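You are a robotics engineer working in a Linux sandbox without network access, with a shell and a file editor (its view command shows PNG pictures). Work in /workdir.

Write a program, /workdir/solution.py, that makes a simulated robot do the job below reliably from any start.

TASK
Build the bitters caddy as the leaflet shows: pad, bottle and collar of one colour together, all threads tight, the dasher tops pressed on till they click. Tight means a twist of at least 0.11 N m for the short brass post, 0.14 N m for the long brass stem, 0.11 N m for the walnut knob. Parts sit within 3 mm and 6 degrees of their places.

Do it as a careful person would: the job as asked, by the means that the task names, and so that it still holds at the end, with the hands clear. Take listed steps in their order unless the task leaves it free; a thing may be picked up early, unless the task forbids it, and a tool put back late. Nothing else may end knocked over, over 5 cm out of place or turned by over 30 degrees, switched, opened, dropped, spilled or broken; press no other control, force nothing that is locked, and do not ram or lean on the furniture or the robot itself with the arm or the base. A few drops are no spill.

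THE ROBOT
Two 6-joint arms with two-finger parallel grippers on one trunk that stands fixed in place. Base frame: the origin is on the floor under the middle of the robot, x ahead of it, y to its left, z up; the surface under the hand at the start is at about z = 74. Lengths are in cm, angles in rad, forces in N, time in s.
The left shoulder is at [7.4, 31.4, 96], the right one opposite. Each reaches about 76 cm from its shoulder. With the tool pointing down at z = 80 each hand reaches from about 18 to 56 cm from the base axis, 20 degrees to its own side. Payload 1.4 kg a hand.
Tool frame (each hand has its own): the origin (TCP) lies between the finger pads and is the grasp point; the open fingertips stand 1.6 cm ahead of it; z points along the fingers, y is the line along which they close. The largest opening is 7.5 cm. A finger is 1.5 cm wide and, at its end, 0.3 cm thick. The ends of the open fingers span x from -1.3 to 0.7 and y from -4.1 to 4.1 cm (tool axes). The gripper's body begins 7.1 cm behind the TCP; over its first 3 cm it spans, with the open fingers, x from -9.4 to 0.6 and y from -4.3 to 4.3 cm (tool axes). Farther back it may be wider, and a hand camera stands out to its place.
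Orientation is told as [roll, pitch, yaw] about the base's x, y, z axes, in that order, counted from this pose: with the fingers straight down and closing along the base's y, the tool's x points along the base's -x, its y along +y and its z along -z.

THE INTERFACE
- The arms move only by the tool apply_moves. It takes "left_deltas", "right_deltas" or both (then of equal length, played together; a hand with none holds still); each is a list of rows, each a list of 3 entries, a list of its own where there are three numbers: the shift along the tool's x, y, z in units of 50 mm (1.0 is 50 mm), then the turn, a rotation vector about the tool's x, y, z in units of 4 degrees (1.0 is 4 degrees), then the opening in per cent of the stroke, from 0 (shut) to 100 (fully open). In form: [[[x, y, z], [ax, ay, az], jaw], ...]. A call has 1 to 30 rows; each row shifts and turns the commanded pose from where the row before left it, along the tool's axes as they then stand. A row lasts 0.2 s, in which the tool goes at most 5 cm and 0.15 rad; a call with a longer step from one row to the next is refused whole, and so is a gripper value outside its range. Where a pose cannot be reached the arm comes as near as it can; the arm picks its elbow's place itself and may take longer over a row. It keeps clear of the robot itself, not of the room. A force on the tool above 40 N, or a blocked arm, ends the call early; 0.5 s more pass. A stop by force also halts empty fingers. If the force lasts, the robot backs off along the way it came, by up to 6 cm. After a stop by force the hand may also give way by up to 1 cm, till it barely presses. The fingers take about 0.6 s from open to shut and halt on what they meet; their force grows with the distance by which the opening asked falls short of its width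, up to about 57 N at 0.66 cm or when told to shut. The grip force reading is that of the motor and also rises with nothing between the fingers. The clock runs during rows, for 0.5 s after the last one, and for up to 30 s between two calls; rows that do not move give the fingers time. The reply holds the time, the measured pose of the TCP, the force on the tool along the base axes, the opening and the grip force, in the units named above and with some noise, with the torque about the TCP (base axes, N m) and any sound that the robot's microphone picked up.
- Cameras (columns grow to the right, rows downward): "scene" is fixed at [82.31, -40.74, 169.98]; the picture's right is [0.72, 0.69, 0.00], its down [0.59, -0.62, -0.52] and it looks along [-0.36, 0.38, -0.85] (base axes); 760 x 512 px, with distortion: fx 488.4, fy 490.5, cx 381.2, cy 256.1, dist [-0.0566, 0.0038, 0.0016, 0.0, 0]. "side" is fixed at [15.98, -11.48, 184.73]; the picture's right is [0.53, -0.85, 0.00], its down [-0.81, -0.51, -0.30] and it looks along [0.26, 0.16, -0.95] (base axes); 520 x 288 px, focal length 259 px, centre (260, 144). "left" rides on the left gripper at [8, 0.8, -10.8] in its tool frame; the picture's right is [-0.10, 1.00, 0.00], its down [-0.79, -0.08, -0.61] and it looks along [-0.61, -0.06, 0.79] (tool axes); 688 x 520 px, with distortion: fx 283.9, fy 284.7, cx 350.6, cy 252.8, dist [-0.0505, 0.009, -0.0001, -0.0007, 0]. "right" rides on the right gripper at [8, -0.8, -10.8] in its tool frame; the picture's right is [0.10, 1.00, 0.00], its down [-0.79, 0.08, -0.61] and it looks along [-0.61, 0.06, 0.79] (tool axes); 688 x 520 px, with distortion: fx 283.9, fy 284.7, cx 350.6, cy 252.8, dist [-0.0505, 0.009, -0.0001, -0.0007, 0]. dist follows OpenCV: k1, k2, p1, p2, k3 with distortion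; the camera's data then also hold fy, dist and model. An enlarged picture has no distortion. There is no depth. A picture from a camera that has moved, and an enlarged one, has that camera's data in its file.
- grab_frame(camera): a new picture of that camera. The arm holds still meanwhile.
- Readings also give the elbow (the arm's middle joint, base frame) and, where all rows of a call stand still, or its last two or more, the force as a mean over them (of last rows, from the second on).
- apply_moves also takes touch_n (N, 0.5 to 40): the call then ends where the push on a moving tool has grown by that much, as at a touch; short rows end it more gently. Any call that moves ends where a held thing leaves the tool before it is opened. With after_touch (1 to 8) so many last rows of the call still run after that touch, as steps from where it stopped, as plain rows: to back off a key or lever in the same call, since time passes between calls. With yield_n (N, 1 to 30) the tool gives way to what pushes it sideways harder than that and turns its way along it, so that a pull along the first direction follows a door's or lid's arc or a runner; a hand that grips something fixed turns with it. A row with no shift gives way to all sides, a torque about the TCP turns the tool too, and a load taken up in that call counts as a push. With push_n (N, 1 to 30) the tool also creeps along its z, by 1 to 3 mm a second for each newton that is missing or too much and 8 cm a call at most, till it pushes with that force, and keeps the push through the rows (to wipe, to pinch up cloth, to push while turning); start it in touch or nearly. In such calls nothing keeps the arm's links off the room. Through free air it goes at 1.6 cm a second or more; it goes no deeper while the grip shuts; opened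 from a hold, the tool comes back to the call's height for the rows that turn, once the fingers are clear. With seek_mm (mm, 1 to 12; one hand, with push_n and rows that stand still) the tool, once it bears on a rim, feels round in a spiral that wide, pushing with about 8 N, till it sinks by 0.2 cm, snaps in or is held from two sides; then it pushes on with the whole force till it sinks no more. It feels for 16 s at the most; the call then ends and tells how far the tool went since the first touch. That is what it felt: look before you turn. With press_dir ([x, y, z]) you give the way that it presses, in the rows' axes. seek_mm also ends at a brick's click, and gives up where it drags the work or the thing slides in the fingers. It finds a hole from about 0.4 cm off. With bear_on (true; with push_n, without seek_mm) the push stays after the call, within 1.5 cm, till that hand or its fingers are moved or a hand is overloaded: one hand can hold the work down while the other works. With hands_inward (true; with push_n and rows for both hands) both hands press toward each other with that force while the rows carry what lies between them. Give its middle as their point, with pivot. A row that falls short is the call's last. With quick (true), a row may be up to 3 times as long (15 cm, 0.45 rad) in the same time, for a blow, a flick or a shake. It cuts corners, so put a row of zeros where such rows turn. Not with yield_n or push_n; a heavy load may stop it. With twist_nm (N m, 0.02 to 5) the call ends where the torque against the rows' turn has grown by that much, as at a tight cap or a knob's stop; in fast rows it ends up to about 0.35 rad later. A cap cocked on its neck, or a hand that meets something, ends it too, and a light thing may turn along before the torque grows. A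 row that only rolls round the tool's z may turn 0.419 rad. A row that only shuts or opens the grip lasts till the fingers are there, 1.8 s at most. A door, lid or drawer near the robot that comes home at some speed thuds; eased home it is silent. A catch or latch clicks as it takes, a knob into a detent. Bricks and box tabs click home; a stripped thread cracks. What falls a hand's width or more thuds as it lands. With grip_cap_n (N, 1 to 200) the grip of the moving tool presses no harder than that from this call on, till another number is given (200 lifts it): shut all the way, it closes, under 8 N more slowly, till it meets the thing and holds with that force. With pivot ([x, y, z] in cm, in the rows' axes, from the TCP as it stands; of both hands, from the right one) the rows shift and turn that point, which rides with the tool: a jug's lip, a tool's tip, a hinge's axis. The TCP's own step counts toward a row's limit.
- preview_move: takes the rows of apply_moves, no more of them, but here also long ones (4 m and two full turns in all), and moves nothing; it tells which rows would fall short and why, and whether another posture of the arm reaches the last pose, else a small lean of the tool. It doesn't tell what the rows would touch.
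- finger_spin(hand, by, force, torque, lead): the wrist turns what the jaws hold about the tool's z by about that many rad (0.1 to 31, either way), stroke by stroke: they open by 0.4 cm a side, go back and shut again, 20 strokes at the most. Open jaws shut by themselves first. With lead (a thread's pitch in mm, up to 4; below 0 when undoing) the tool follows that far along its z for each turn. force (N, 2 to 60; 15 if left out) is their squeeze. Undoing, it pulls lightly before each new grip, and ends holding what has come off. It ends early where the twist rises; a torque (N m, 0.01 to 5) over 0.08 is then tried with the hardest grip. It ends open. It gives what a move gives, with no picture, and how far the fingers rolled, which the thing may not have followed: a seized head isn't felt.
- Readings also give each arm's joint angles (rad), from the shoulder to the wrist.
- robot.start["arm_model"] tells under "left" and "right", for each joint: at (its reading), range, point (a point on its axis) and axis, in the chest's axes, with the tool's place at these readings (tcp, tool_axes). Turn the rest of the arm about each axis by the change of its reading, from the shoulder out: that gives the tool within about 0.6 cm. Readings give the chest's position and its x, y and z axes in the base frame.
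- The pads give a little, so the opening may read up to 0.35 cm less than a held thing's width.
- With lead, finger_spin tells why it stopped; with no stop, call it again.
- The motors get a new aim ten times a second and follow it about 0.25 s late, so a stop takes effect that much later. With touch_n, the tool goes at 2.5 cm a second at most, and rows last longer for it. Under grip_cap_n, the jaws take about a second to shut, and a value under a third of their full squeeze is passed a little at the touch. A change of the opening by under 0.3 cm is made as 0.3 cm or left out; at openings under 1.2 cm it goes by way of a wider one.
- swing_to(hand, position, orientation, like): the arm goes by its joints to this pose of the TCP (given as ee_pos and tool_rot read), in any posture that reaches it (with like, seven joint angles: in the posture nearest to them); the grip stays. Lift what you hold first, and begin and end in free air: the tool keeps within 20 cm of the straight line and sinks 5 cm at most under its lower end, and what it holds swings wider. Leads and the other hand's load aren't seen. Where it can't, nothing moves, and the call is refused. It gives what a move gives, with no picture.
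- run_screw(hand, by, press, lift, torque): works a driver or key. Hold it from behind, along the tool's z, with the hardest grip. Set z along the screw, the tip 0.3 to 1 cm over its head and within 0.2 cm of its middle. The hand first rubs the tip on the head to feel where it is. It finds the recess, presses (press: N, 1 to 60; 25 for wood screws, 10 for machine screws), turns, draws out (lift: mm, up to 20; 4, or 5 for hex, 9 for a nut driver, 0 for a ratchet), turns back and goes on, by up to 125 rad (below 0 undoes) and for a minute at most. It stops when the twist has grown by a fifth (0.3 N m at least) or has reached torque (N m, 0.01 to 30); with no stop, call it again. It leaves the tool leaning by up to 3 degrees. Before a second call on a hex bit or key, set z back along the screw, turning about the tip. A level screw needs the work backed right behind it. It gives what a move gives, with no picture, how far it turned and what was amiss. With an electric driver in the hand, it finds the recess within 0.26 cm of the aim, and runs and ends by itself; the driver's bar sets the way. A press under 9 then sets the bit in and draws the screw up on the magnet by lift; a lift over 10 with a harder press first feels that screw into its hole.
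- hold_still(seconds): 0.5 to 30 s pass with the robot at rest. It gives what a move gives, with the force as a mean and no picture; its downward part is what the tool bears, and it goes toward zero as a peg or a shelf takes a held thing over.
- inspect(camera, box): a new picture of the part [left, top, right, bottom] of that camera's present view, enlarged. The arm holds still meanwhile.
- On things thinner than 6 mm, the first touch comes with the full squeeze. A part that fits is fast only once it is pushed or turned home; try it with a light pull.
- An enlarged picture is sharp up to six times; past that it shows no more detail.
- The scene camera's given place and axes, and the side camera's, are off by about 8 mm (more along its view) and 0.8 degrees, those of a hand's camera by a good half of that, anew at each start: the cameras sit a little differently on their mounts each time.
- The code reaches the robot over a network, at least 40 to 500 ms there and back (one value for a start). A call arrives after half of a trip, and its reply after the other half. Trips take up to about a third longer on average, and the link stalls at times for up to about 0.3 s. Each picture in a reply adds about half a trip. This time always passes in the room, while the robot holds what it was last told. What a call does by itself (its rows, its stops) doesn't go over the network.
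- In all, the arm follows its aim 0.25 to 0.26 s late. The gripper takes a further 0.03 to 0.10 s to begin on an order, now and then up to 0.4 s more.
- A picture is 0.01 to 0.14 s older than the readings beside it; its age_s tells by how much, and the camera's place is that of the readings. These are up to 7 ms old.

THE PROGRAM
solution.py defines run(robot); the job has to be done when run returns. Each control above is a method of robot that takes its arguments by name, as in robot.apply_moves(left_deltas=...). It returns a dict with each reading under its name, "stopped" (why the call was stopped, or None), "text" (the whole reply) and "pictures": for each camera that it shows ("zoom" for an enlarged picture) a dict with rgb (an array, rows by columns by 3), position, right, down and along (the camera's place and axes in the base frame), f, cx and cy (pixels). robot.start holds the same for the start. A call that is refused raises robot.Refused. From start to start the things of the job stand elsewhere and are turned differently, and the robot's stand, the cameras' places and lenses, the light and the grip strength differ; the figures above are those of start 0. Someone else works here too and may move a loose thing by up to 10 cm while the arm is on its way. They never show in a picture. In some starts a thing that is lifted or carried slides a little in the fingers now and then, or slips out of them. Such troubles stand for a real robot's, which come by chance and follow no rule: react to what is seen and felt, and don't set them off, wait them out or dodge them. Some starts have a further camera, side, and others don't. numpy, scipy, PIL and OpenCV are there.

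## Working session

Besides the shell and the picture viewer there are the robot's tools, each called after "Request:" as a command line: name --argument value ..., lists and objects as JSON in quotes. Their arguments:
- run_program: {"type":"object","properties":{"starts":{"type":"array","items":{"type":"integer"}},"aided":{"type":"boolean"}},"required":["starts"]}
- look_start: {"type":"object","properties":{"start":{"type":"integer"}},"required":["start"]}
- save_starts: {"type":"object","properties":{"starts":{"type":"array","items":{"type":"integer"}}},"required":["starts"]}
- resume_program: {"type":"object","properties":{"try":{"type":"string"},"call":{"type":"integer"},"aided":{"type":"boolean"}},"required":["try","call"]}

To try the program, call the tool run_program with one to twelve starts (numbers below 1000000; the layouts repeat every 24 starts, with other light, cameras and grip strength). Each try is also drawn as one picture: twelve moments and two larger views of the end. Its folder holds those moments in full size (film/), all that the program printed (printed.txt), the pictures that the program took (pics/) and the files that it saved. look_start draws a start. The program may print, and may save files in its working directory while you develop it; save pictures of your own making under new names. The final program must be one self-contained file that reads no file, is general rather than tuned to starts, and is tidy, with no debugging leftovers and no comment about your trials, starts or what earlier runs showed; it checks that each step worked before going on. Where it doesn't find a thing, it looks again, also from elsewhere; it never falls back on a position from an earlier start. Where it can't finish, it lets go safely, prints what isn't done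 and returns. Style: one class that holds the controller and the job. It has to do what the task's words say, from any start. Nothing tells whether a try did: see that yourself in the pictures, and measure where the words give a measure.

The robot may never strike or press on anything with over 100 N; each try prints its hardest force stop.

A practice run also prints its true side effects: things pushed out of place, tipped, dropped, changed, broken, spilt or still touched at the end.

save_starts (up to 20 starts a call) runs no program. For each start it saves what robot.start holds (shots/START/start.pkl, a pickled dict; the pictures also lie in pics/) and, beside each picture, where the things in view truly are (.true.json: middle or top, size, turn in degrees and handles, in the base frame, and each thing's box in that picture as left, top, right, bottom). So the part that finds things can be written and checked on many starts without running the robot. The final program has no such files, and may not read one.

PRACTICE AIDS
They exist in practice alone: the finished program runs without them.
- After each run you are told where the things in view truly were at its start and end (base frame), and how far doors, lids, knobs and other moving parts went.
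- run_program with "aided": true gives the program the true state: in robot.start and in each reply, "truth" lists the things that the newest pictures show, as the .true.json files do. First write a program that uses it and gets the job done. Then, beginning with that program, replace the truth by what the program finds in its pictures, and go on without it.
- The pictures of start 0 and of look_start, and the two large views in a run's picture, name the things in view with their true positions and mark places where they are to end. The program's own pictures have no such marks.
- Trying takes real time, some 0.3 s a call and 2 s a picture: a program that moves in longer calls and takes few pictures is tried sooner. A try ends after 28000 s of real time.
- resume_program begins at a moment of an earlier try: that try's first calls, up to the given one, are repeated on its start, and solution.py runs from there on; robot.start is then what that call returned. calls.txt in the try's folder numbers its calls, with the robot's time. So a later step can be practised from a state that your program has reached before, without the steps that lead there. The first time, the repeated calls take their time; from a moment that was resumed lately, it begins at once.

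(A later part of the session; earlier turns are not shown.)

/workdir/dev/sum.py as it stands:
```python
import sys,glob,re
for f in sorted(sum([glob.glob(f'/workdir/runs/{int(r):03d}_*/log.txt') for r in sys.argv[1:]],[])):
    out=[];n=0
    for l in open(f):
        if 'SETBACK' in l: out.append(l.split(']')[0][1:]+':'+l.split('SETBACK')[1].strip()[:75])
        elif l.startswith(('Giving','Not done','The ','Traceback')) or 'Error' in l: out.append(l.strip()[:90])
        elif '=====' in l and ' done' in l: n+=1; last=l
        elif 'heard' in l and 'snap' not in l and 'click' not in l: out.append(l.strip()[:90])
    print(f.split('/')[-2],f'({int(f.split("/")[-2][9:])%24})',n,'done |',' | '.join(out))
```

Request:
run_program --starts '[133,129,140,142,143,146,152,154]'

```text
start 133: the program ran to its end; ended at 2335 s after 916 calls; force stops 0; side effects: none; picture: runs/033_start133/film.png
truly, at the start (base frame, cm): marble caddy base middle [54.2, 4.4, 75.4], turned -80.0 degrees; walnut gallery plate middle [58.5, -26.3, 75.4], turned -85.0 degrees; orange bitters bottle middle [61.3, 38.3, 79.9], turned -90.0 degrees; orange neck collar middle [52.8, 44.5, 75.0], turned -90.0 degrees; red bitters bottle middle [61.3, 50.7, 79.9], turned -90.0 degrees; red neck collar middle [52.8, 32.1, 75.0], turned -90.0 degrees; green bitters bottle middle [61.3, 32.1, 79.9], turned -90.0 degrees; green neck collar middle [52.8, 50.7, 75.0], turned -90.0 degrees; blue bitters bottle middle [61.3, 44.5, 79.9], turned -90.0 degrees; blue neck collar middle [46.6, 42.4, 75.0], turned 18.0 degrees; short brass post middle [58.0, -38.4, 77.6], turned -85.0 degrees; long brass stem middle [63.5, -38.0, 78.4], turned -85.0 degrees; walnut knob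 middle [47.6, -39.7, 75.8], turned -85.0 degrees; steel dasher top middle [43.8, 47.8, 76.0], turned 139.0 degrees; steel dasher top middle [45.3, 35.2, 76.0], turned -90.0 degrees; steel dasher top middle [44.0, -26.1, 76.0], turned 132.0 degrees
truly, at the end (base frame, cm): marble caddy base middle [32.3, -0.1, 75.4], turned -45.0 degrees; walnut gallery plate middle [32.3, -0.1, 80.5], turned -48.0 degrees; orange bitters bottle middle [26.5, 0.0, 80.6], turned -148.0 degrees; orange neck collar middle [26.5, 0.0, 83.9], turned -91.0 degrees; red bitters bottle middle [32.2, -5.9, 80.6], turned -159.0 degrees; red neck collar middle [32.2, -5.8, 84.0], turned -163.0 degrees; green bitters bottle middle [38.1, -0.2, 80.6], turned -119.0 degrees; green neck collar middle [38.0, -0.2, 84.0], turned -149.0 degrees; blue bitters bottle middle [32.4, 5.7, 80.6], turned -148.0 degrees; blue neck collar middle [32.3, 5.7, 83.9], turned -25.0 degrees; short brass post middle [32.3, -0.1, 79.1], turned -12.0 degrees; long brass stem middle [32.3, -0.1, 85.3], turned -42.0 degrees; walnut knob middle [32.3, -0.1, 89.7], turned 79.0 degrees; steel dasher top middle [32.2, -5.9, 86.3], turned -26.0 degrees; steel dasher top middle [26.5, 0.0, 86.3], turned -118.0 degrees; steel dasher top middle [32.4, 5.7, 86.3], turned -47.0 degrees
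The caddy is built.

start 129: the program ran to its end; ended at 2504 s after 1032 calls; force stops 0; side effects: none; picture: runs/033_start129/film.png
truly, at the start (base frame, cm): marble caddy base middle [42.9, 3.6, 75.4], turned 70.0 degrees; walnut gallery plate middle [49.3, -31.7, 75.4], turned -8.0 degrees; orange bitters bottle middle [61.3, 33.3, 79.9], turned -90.0 degrees; orange neck collar middle [52.8, 39.5, 75.0], turned -90.0 degrees; red bitters bottle middle [61.3, 45.7, 79.9], turned -90.0 degrees; red neck collar middle [55.1, 27.1, 75.0], turned 179.0 degrees; green bitters bottle middle [61.3, 27.1, 79.9], turned -90.0 degrees; green neck collar middle [54.7, 44.9, 75.0], turned 96.0 degrees; blue bitters bottle middle [61.3, 39.5, 79.9], turned -90.0 degrees; blue neck collar middle [52.8, 33.3, 75.0], turned -90.0 degrees; short brass post middle [51.5, -43.2, 75.4], turned 136.0 degrees; long brass stem middle [62.3, -43.1, 78.4], turned -90.0 degrees; walnut knob middle [46.3, -43.6, 75.8], turned -90.0 degrees; steel dasher top middle [44.2, 42.7, 76.0], turned 49.0 degrees; steel dasher top middle [45.3, 30.2, 76.0], turned -90.0 degrees; steel dasher top middle [35.1, -31.0, 75.5], turned 110.0 degrees
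truly, at the end (base frame, cm): marble caddy base middle [32.7, -0.8, 75.4], turned 48.0 degrees; walnut gallery plate middle [32.7, -0.8, 80.5], turned 46.0 degrees; orange bitters bottle middle [33.0, -6.5, 80.6], turned -130.0 degrees; orange neck collar middle [33.0, -6.4, 84.0], turned -176.0 degrees; red bitters bottle middle [38.5, -0.5, 80.6], turned -147.0 degrees; red neck collar middle [38.5, -0.4, 84.0], turned 147.0 degrees; green bitters bottle middle [32.5, 5.1, 80.6], turned -115.0 degrees; green neck collar middle [32.4, 5.1, 83.9], turned 178.0 degrees; blue bitters bottle middle [26.9, -1.0, 80.6], turned -174.0 degrees; blue neck collar middle [26.9, -0.9, 83.9], turned 169.0 degrees; short brass post middle [32.7, -0.8, 79.1], turned 76.0 degrees; long brass stem middle [32.7, -0.8, 85.3], turned -48.0 degrees; walnut knob middle [32.7, -0.8, 89.7], turned 63.0 degrees; steel dasher top middle [33.0, -6.5, 86.3], turned -115.0 degrees; steel dasher top middle [38.5, -0.5, 86.3], turned -71.0 degrees; steel dasher top middle [32.5, 5.1, 86.3], turned -142.0 degrees
The caddy is built.

start 140: the program ran to its end; ended at 2330 s after 993 calls; force stops 0; side effects: none; picture: runs/033_start140/film.png
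truly, at the start (base frame, cm): marble caddy base middle [54.1, 1.4, 75.4], turned -34.0 degrees; walnut gallery plate middle [58.9, -29.4, 75.4], turned -94.0 degrees; orange bitters bottle middle [61.3, 33.3, 79.9], turned -90.0 degrees; orange neck collar middle [52.8, 39.5, 75.0], turned -90.0 degrees; red bitters bottle middle [61.3, 45.7, 79.9], turned -90.0 degrees; red neck collar middle [50.9, 25.8, 75.0], turned -95.0 degrees; green bitters bottle middle [61.3, 27.1, 79.9], turned -90.0 degrees; green neck collar middle [52.8, 45.7, 75.0], turned -90.0 degrees; blue bitters bottle middle [61.3, 39.5, 79.9], turned -90.0 degrees; blue neck collar middle [49.5, 30.9, 75.0], turned 93.0 degrees; short brass post middle [48.9, -24.9, 75.4], turned 118.0 degrees; long brass stem middle [61.1, -42.8, 78.4], turned -93.0 degrees; walnut knob middle [45.1, -42.6, 75.8], turned -93.0 degrees; steel dasher top middle [29.8, 44.6, 75.5], turned -174.0 degrees; steel dasher top middle [45.3, 30.2, 76.0], turned -90.0 degrees; steel dasher top middle [35.1, -26.4, 75.5], turned 57.0 degrees
truly, at the end (base frame, cm): marble caddy base middle [32.3, 0.0, 75.4], turned -43.0 degrees; walnut gallery plate middle [32.2, 0.0, 80.5], turned -45.0 degrees; orange bitters bottle middle [26.5, -0.1, 80.6], turned -152.0 degrees; orange neck collar middle [26.5, -0.2, 83.9], turned -89.0 degrees; red bitters bottle middle [32.4, -5.7, 80.6], turned -149.0 degrees; red neck collar middle [32.4, -5.8, 83.9], turned 164.0 degrees; green bitters bottle middle [38.1, 0.2, 80.6], turned -120.0 degrees; green neck collar middle [38.0, 0.2, 83.9], turned -135.0 degrees; blue bitters bottle middle [32.1, 5.7, 80.6], turned -151.0 degrees; blue neck collar middle [32.1, 5.8, 83.9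], turned 55.0 degrees; short brass post middle [32.3, 0.0, 79.1], turned 60.0 degrees; long brass stem middle [32.3, 0.0, 85.3], turned -40.0 degrees; walnut knob middle [32.3, 0.0, 89.7], turned 45.0 degrees; steel dasher top middle [26.5, -0.1, 86.3], turned 141.0 degrees; steel dasher top middle [32.4, -5.7, 86.3], turned 103.0 degrees; steel dasher top middle [32.1, 5.7, 86.3], turned -156.0 degrees
The caddy is built.

start 142: the program ran to its end; ended at 2398 s after 1016 calls; force stops 0; side effects: none; picture: runs/033_start142/film.png
truly, at the start (base frame, cm): marble caddy base middle [51.0, 8.9, 75.4], turned 36.0 degrees; walnut gallery plate middle [58.3, -26.1, 75.4], turned -90.0 degrees; orange bitters bottle middle [61.3, 38.3, 79.9], turned -90.0 degrees; orange neck collar middle [55.1, 45.8, 75.0], turned -173.0 degrees; red bitters bottle middle [61.3, 50.7, 79.9], turned -90.0 degrees; red neck collar middle [52.8, 32.1, 75.0], turned -90.0 degrees; green bitters bottle middle [61.3, 32.1, 79.9], turned -90.0 degrees; green neck collar middle [52.8, 50.7, 75.0], turned -90.0 degrees; blue bitters bottle middle [61.3, 44.5, 79.9], turned -90.0 degrees; blue neck collar middle [52.8, 38.3, 75.0], turned -90.0 degrees; short brass post middle [50.3, -38.8, 75.4], turned 84.0 degrees; long brass stem middle [62.3, -38.1, 78.4], turned -90.0 degrees; walnut knob middle [46.3, -38.6, 75.8], turned -90.0 degrees; steel dasher top middle [45.3, 44.5, 76.0], turned -90.0 degrees; steel dasher top middle [45.3, 35.2, 76.0], turned -90.0 degrees; steel dasher top middle [34.2, -19.6, 75.5], turned -120.0 degrees
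truly, at the end (base frame, cm): marble caddy base middle [33.0, 0.3, 75.4], turned 46.0 degrees; walnut gallery plate middle [33.0, 0.3, 80.5], turned -46.0 degrees; orange bitters bottle middle [33.0, -5.5, 80.6], turned -149.0 degrees; orange neck collar middle [33.0, -5.5, 83.9], turned 128.0 degrees; red bitters bottle middle [38.8, 0.4, 80.6], turned -146.0 degrees; red neck collar middle [38.8, 0.5, 84.0], turned -105.0 degrees; green bitters bottle middle [32.9, 6.1, 80.6], turned -136.0 degrees; green neck collar middle [32.9, 6.2, 83.9], turned -132.0 degrees; blue bitters bottle middle [27.2, 0.4, 80.6], turned -163.0 degrees; blue neck collar middle [27.2, 0.4, 83.9], turned 167.0 degrees; short brass post middle [33.0, 0.3, 79.1], turned 35.0 degrees; long brass stem middle [33.0, 0.3, 85.3], turned -59.0 degrees; walnut knob middle [33.0, 0.3, 89.7], turned 41.0 degrees; steel dasher top middle [38.8, 0.4, 86.3], turned -90.0 degrees; steel dasher top middle [33.0, -5.5, 86.3], turned 104.0 degrees; steel dasher top middle [32.9, 6.1, 86.3], turned -61.0 degrees
The caddy is built.

start 143: the program ran to its end; ended at 2217 s after 954 calls; force stops 0; side effects: none; picture: runs/033_start143/film.png
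truly, at the start (base frame, cm): marble caddy base middle [48.6, 13.1, 75.4], turned -118.0 degrees; walnut gallery plate middle [58.1, -28.9, 75.4], turned -92.0 degrees; orange bitters bottle middle [61.3, 38.3, 79.9], turned -90.0 degrees; orange neck collar middle [52.8, 44.5, 75.0], turned -90.0 degrees; red bitters bottle middle [61.3, 50.7, 79.9], turned -90.0 degrees; red neck collar middle [52.8, 32.1, 75.0], turned -90.0 degrees; green bitters bottle middle [61.3, 32.1, 79.9], turned -90.0 degrees; green neck collar middle [52.8, 50.7, 75.0], turned -90.0 degrees; blue bitters bottle middle [61.3, 44.5, 79.9], turned -90.0 degrees; blue neck collar middle [52.8, 38.3, 75.0], turned -90.0 degrees; short brass post middle [51.8, -42.2, 75.4], turned 38.0 degrees; long brass stem middle [61.7, -41.1, 78.4], turned -92.0 degrees; walnut knob middle [45.7, -41.0, 75.8], turned -92.0 degrees; steel dasher top middle [42.3, 49.2, 76.0], turned 99.0 degrees; steel dasher top middle [45.3, 35.2, 76.0], turned -90.0 degrees; steel dasher top middle [35.1, -26.4, 75.5], turned 73.0 degrees
truly, at the end (base frame, cm): marble caddy base middle [33.0, 1.1, 75.4], turned -133.0 degrees; walnut gallery plate middle [33.0, 1.2, 80.5], turned -45.0 degrees; orange bitters bottle middle [32.8, 7.0, 80.6], turned -133.0 degrees; orange neck collar middle [32.8, 7.0, 84.0], turned -41.0 degrees; red bitters bottle middle [27.2, 1.1, 80.6], turned 176.0 degrees; red neck collar middle [27.2, 1.1, 83.9], turned -149.0 degrees; green bitters bottle middle [33.1, -4.7, 80.6], turned -147.0 degrees; green neck collar middle [33.1, -4.6, 83.9], turned -145.0 degrees; blue bitters bottle middle [38.7, 1.3, 80.6], turned -147.0 degrees; blue neck collar middle [38.7, 1.3, 83.9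], turned -148.0 degrees; short brass post middle [33.0, 1.1, 79.1], turned -153.0 degrees; long brass stem middle [33.0, 1.1, 85.3], turned -58.0 degrees; walnut knob middle [33.0, 1.1, 89.7], turned 70.0 degrees; steel dasher top middle [32.8, 7.0, 86.3], turned 68.0 degrees; steel dasher top middle [27.2, 1.1, 86.3], turned -178.0 degrees; steel dasher top middle [38.7, 1.3, 86.3], turned 59.0 degrees
The caddy is built.

start 146: the program ran to its end; ended at 2165 s after 912 calls; force stops 0; side effects: none; picture: runs/033_start146/film.png
truly, at the start (base frame, cm): marble caddy base middle [52.8, 13.8, 75.4], turned 173.0 degrees; walnut gallery plate middle [60.2, -21.1, 75.4], turned -92.0 degrees; orange bitters bottle middle [61.3, 43.1, 79.9], turned -91.0 degrees; orange neck collar middle [50.0, 49.4, 75.0], turned 107.0 degrees; red bitters bottle middle [61.5, 55.5, 79.9], turned -91.0 degrees; red neck collar middle [52.6, 37.1, 75.0], turned -91.0 degrees; green bitters bottle middle [61.1, 36.9, 79.9], turned -91.0 degrees; green neck collar middle [53.0, 55.7, 75.0], turned -91.0 degrees; blue bitters bottle middle [61.4, 49.3, 79.9], turned -91.0 degrees; blue neck collar middle [52.8, 43.3, 75.0], turned -91.0 degrees; short brass post middle [58.3, -33.0, 77.6], turned -92.0 degrees; long brass stem middle [63.8, -33.2, 78.4], turned -92.0 degrees; walnut knob middle [47.8, -33.2, 75.8], turned -92.0 degrees; steel dasher top middle [45.0, 54.2, 76.0], turned 132.0 degrees; steel dasher top middle [45.2, 40.3, 76.0], turned -91.0 degrees; steel dasher top middle [35.4, -21.2, 75.5], turned 173.0 degrees
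truly, at the end (base frame, cm): marble caddy base middle [30.9, 0.1, 75.4], turned 138.0 degrees; walnut gallery plate middle [30.9, 0.1, 80.5], turned -44.0 degrees; orange bitters bottle middle [36.7, 0.4, 80.6], turned -150.0 degrees; orange neck collar middle [36.7, 0.4, 83.9], turned -128.0 degrees; red bitters bottle middle [30.7, 5.9, 80.6], turned -179.0 degrees; red neck collar middle [30.7, 5.9, 83.9], turned -138.0 degrees; green bitters bottle middle [25.2, -0.2, 80.6], turned -158.0 degrees; green neck collar middle [25.2, -0.1, 83.9], turned -177.0 degrees; blue bitters bottle middle [31.2, -5.8, 80.6], turned -167.0 degrees; blue neck collar middle [31.2, -5.7, 83.9], turned -174.0 degrees; short brass post middle [30.9, 0.1, 79.1], turned -19.0 degrees; long brass stem middle [30.9, 0.1, 85.3], turned -52.0 degrees; walnut knob middle [30.9, 0.1, 89.7], turned 58.0 degrees; steel dasher top middle [36.7, 0.4, 86.3], turned 122.0 degrees; steel dasher top middle [30.7, 5.9, 86.3], turned -153.0 degrees; steel dasher top middle [25.2, -0.2, 86.3], turned -152.0 degrees
The caddy is built.

start 152: the program ran to its end; ended at 2639 s after 1086 calls; force stops 0; side effects: none; picture: runs/033_start152/film.png
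truly, at the start (base frame, cm): marble caddy base middle [47.4, 2.4, 75.4], turned -42.0 degrees; walnut gallery plate middle [58.3, -26.1, 75.4], turned -90.0 degrees; orange bitters bottle middle [60.4, 36.5, 79.9], turned -99.0 degrees; orange neck collar middle [52.9, 43.9, 75.0], turned -99.0 degrees; red bitters bottle middle [62.3, 48.7, 79.9], turned -99.0 degrees; red neck collar middle [54.6, 31.7, 75.0], turned -106.0 degrees; green bitters bottle middle [59.5, 30.3, 79.9], turned -99.0 degrees; green neck collar middle [53.9, 50.0, 75.0], turned -99.0 degrees; blue bitters bottle middle [46.7, 46.5, 79.9], turned -124.0 degrees; blue neck collar middle [58.1, 42.3, 75.0], turned 170.0 degrees; short brass post middle [52.8, -39.5, 75.4], turned 140.0 degrees; long brass stem middle [62.3, -38.1, 78.4], turned -90.0 degrees; walnut knob middle [46.3, -38.6, 75.8], turned -90.0 degrees; steel dasher top middle [26.1, 45.4, 75.5], turned 53.0 degrees; steel dasher top middle [44.7, 39.1, 76.0], turned -164.0 degrees; steel dasher top middle [34.3, -30.0, 75.5], turned 97.0 degrees
truly, at the end (base frame, cm): marble caddy base middle [33.3, -0.2, 75.4], turned -44.0 degrees; walnut gallery plate middle [33.2, -0.2, 80.5], turned -45.0 degrees; orange bitters bottle middle [27.5, -0.2, 80.6], turned -145.0 degrees; orange neck collar middle [27.5, -0.1, 83.9], turned -169.0 degrees; red bitters bottle middle [33.3, -5.9, 80.6], turned -153.0 degrees; red neck collar middle [33.3, -5.9, 83.9], turned -60.0 degrees; green bitters bottle middle [39.0, -0.1, 80.6], turned -141.0 degrees; green neck collar middle [39.0, -0.1, 83.9], turned -154.0 degrees; blue bitters bottle middle [33.1, 5.6, 80.6], turned 159.0 degrees; blue neck collar middle [33.1, 5.6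, 83.9], turned 131.0 degrees; short brass post middle [33.3, -0.2, 79.1], turned 51.0 degrees; long brass stem middle [33.3, -0.2, 85.3], turned -73.0 degrees; walnut knob middle [33.3, -0.2, 89.7], turned 63.0 degrees; steel dasher top middle [33.3, -5.9, 86.3], turned 24.0 degrees; steel dasher top middle [27.5, -0.2, 86.3], turned 106.0 degrees; steel dasher top middle [33.1, 5.6, 86.3], turned -94.0 degrees
The caddy is built.

start 154: the program ran to its end; ended at 2216 s after 949 calls; force stops 0; side effects: none; picture: runs/033_start154/film.png
truly, at the start (base frame, cm): marble caddy base middle [45.3, 10.0, 75.4], turned -147.0 degrees; walnut gallery plate middle [58.3, -26.1, 75.4], turned -90.0 degrees; orange bitters bottle middle [61.3, 38.3, 79.9], turned -90.0 degrees; orange neck collar middle [50.6, 44.4, 75.0], turned 18.0 degrees; red bitters bottle middle [61.3, 50.7, 79.9], turned -90.0 degrees; red neck collar middle [52.8, 32.1, 75.0], turned -90.0 degrees; green bitters bottle middle [61.3, 32.1, 79.9], turned -90.0 degrees; green neck collar middle [52.8, 50.7, 75.0], turned -90.0 degrees; blue bitters bottle middle [61.3, 44.5, 79.9], turned -90.0 degrees; blue neck collar middle [52.8, 38.3, 75.0], turned -90.0 degrees; short brass post middle [56.8, -38.1, 77.6], turned -90.0 degrees; long brass stem middle [62.3, -38.1, 78.4], turned -90.0 degrees; walnut knob middle [46.3, -38.6, 75.8], turned -90.0 degrees; steel dasher top middle [45.3, 44.5, 76.0], turned -90.0 degrees; steel dasher top middle [45.3, 35.2, 76.0], turned -90.0 degrees; steel dasher top middle [44.9, -28.4, 76.0], turned -116.0 degrees
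truly, at the end (base frame, cm): marble caddy base middle [31.3, 0.6, 75.4], turned -135.0 degrees; walnut gallery plate middle [31.3, 0.5, 80.5], turned -46.0 degrees; orange bitters bottle middle [31.3, 6.4, 80.6], turned -137.0 degrees; orange neck collar middle [31.2, 6.5, 84.0], turned 4.0 degrees; red bitters bottle middle [25.5, 0.6, 80.6], turned 178.0 degrees; red neck collar middle [25.5, 0.7, 83.9], turned -133.0 degrees; green bitters bottle middle [31.3, -5.3, 80.6], turned -131.0 degrees; green neck collar middle [31.3, -5.2, 83.9], turned -160.0 degrees; blue bitters bottle middle [37.1, 0.5, 80.6], turned -149.0 degrees; blue neck collar middle [37.0, 0.5, 83.9], turned -159.0 degrees; short brass post middle [31.3, 0.6, 79.1], turned -17.0 degrees; long brass stem middle [31.3, 0.6, 85.3], turned -62.0 degrees; walnut knob middle [31.3, 0.6, 89.7], turned 83.0 degrees; steel dasher top middle [25.5, 0.6, 86.3], turned 173.0 degrees; steel dasher top middle [31.3, 6.4, 86.3], turned -98.0 degrees; steel dasher top middle [37.1, 0.5, 86.3], turned -126.0 degrees
The caddy is built.
```

```bash
cd /workdir; python3 dev/sum.py 33; python3 dev/stats.py 33 | grep -v "^(" ; ls tmp | tr '\n' ' '; ls pics | head -20
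```

```text
033_start129 (9) 16 done | 406:the plate doesn't go on | 1006:stopped in row 1 (right hand): the held thing left the tool; the commanded  | The caddy is built.
033_start133 (13) 16 done | The caddy is built.
033_start140 (20) 16 done | 90:the brass post isn't where it was | The caddy is built.
033_start142 (22) 16 done | 166:the brass post hasn't caught its thread | 408:the plate isn't where it was | The caddy is built.
033_start143 (23) 16 done | 89:the brass post isn't where it was | The caddy is built.
033_start146 (2) 16 done | The caddy is built.
033_start152 (8) 16 done | 90:the brass post isn't where it was | 139:the brass post isn't where it was | 930:the knob hasn't caught its thread | The caddy is built.
033_start154 (10) 16 done | 584:the orange collar isn't where it was | 924:the arm can't go that way | The caddy is built.
confirm post 8 mean [ 0.01  0.03 -0.16  0.11  0.29] sd [0.06 0.04 0.06 0.2  0.4 ] max [0.12 0.11 0.26 0.39 0.96] zmax -0.07
confirm bottle 32 mean [-0.01  0.02 -0.05  0.11  0.4 ] sd [0.12 0.1  0.04 0.75 0.77] max [0.33 0.24 0.16 1.96 3.17] zmax 0.03
confirm plate 8 mean [-0.01 -0.05  0.05 -0.02 -0.12] sd [0.06 0.07 0.04 0.18 0.25] max [0.13 0.14 0.09 0.33 0.44] zmax 0.09
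confirm stem 8 mean [ 0.01  0.   -0.16  0.05  0.14] sd [0.06 0.08 0.05 0.54 0.31] max [0.1  0.14 0.23 0.96 0.63] zmax -0.08
confirm collar 32 mean [ 0.01  0.01 -0.05  0.27  0.11] sd [0.07 0.08 0.07 0.97 0.85] max [0.17 0.2  0.22 1.99 1.6 ] zmax 0.07
confirm knob 8 mean [0.02 0.02 0.03 0.02 0.34] sd [0.04 0.09 0.1  0.78 0.73] max [0.07 0.23 0.19 1.58 1.88] zmax 0.19
wiggles post {'0': 7, '0.8': 1, '1.6': 1}
wiggles bottle {'0': 31, '0.8': 1}
wiggles plate {'3.2': 1, '0': 8}
wiggles stem {'0': 7, '0.8': 1}
wiggles collar {'0': 32}
wiggles dasher {'0': 29, '2.4': 1, '1.6': 1, '0.8': 1}
wiggles knob {'0': 9}
caddy share None [0.9  0.9  0.91 0.92]
caddy share post [0.92 0.92 0.93 0.95]
caddy share bottle [0.41 0.46 0.56 0.68]
caddy share plate [0.49 0.49 0.51 0.57]
caddy share stem [0.43 0.44 0.46 0.53]
caddy share collar [0.39 0.44 0.49 0.55]
caddy share dasher [0.4  0.42 0.44 0.51]
caddy share knob [0.39 0.4  0.42 0.48]
held post [0.66 0.77 0.85] max [0.25 0.13 0.34 0.38 1.48 0.61]
held bottle [0.98 1.   1.14] max [0.28 0.1  0.42 0.44 1.97 0.27]
held plate [0.92 0.96 1.03] max [0.06 0.08 0.1  0.17 0.13 0.24]
held stem [0.91 0.91 0.94] max [0.12 0.1  0.21 0.56 1.12 0.27]
held collar [0.83 0.93 1.05] max [0.2  0.05 0.21 0.23 2.66 0.04]
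held dasher [0.8  0.86 1.  ] max [0.18 0.1  0.16 0.29 3.18 0.03]
held knob [0.76 0.77 0.88] max [0.06 0.09 0.15 0.23 5.03 0.03]
a.png a1.png a2.png a3.png an1.py an2.py b.png base1.py cal.pkl cal1.py cal2.py cal3.py det.py det0.pkl det1.pkl e.py fing.pkl fing.py fing2.py fing3.py fing4.py fitdev.py hy.py o1.txt o2.txt prof.pkl prof.py prof2.py prof3.py q.py scenes0.png scenes1.png scenes2.png stiff.py t.py t2.py v.py 
```

View /workdir/runs/033_start152/film.png

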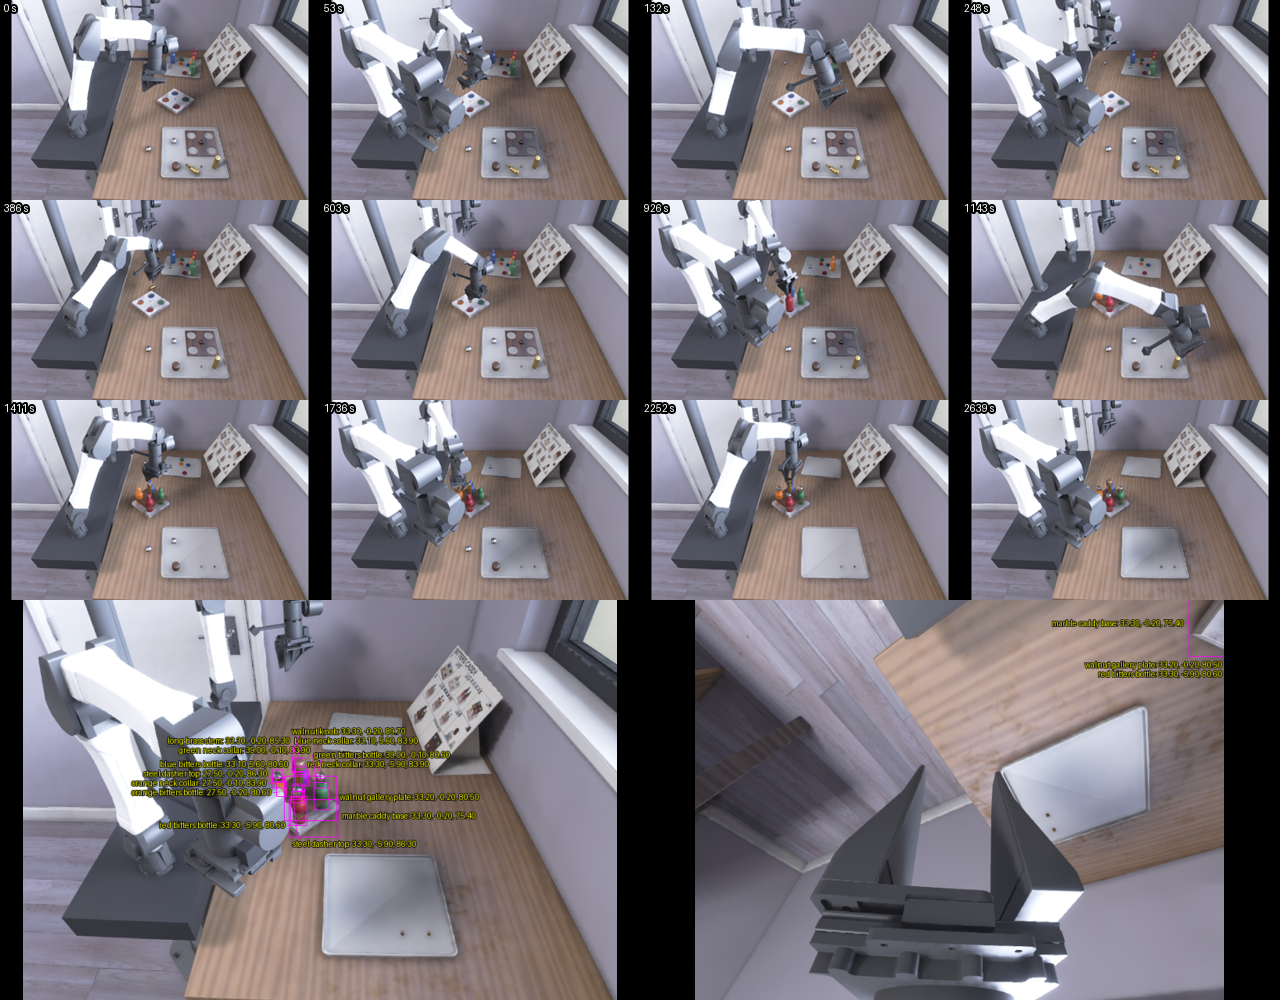

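```bash
cd /workdir; ls; wc -l src/*.py dev/caddy.py; cat dev/build.py; cat dev/ed.py; cat solution.py
```

```text
dev
pics
runs
shots
solution.py
src
start0
tmp
   180 src/10_geometry.py
    68 src/20_models.py
   233 src/30_arm.py
   252 src/40_sight.py
    69 src/50_setup.py
    85 src/55_finding.py
   280 src/60_handling.py
    99 src/70_job.py
  1266 dev/caddy.py
  2532 total
import glob
def build():
    s=''.join(open(f).read() for f in sorted(glob.glob('/workdir/src/*.py')))
    return s
if __name__=='__main__':
    open('/workdir/dev/caddy.py','w').write(build())
import os
def P(f): return f if f.startswith('/') else '/workdir/src/'+f
def sub(f,a,b):
    f=P(f); s=open(f).read(); assert s.count(a)>=1,(f,a); open(f,'w').write(s.replace(a,b,1))
def between(f,a,b,new):
    f=P(f); s=open(f).read(); i=s.index(a); j=s.index(b,i+1) if b else len(s); open(f,'w').write(s[:i]+new+s[j:])
def build(): os.system('python3 /workdir/dev/build.py')
import sys; sys.path.insert(0,'/workdir/dev')
from harness import *
def run(robot):
    d=Dev(robot)
    try: d.build()
    except Exception: d.say(traceback.format_exc()); print(traceback.format_exc()[-300:])
```

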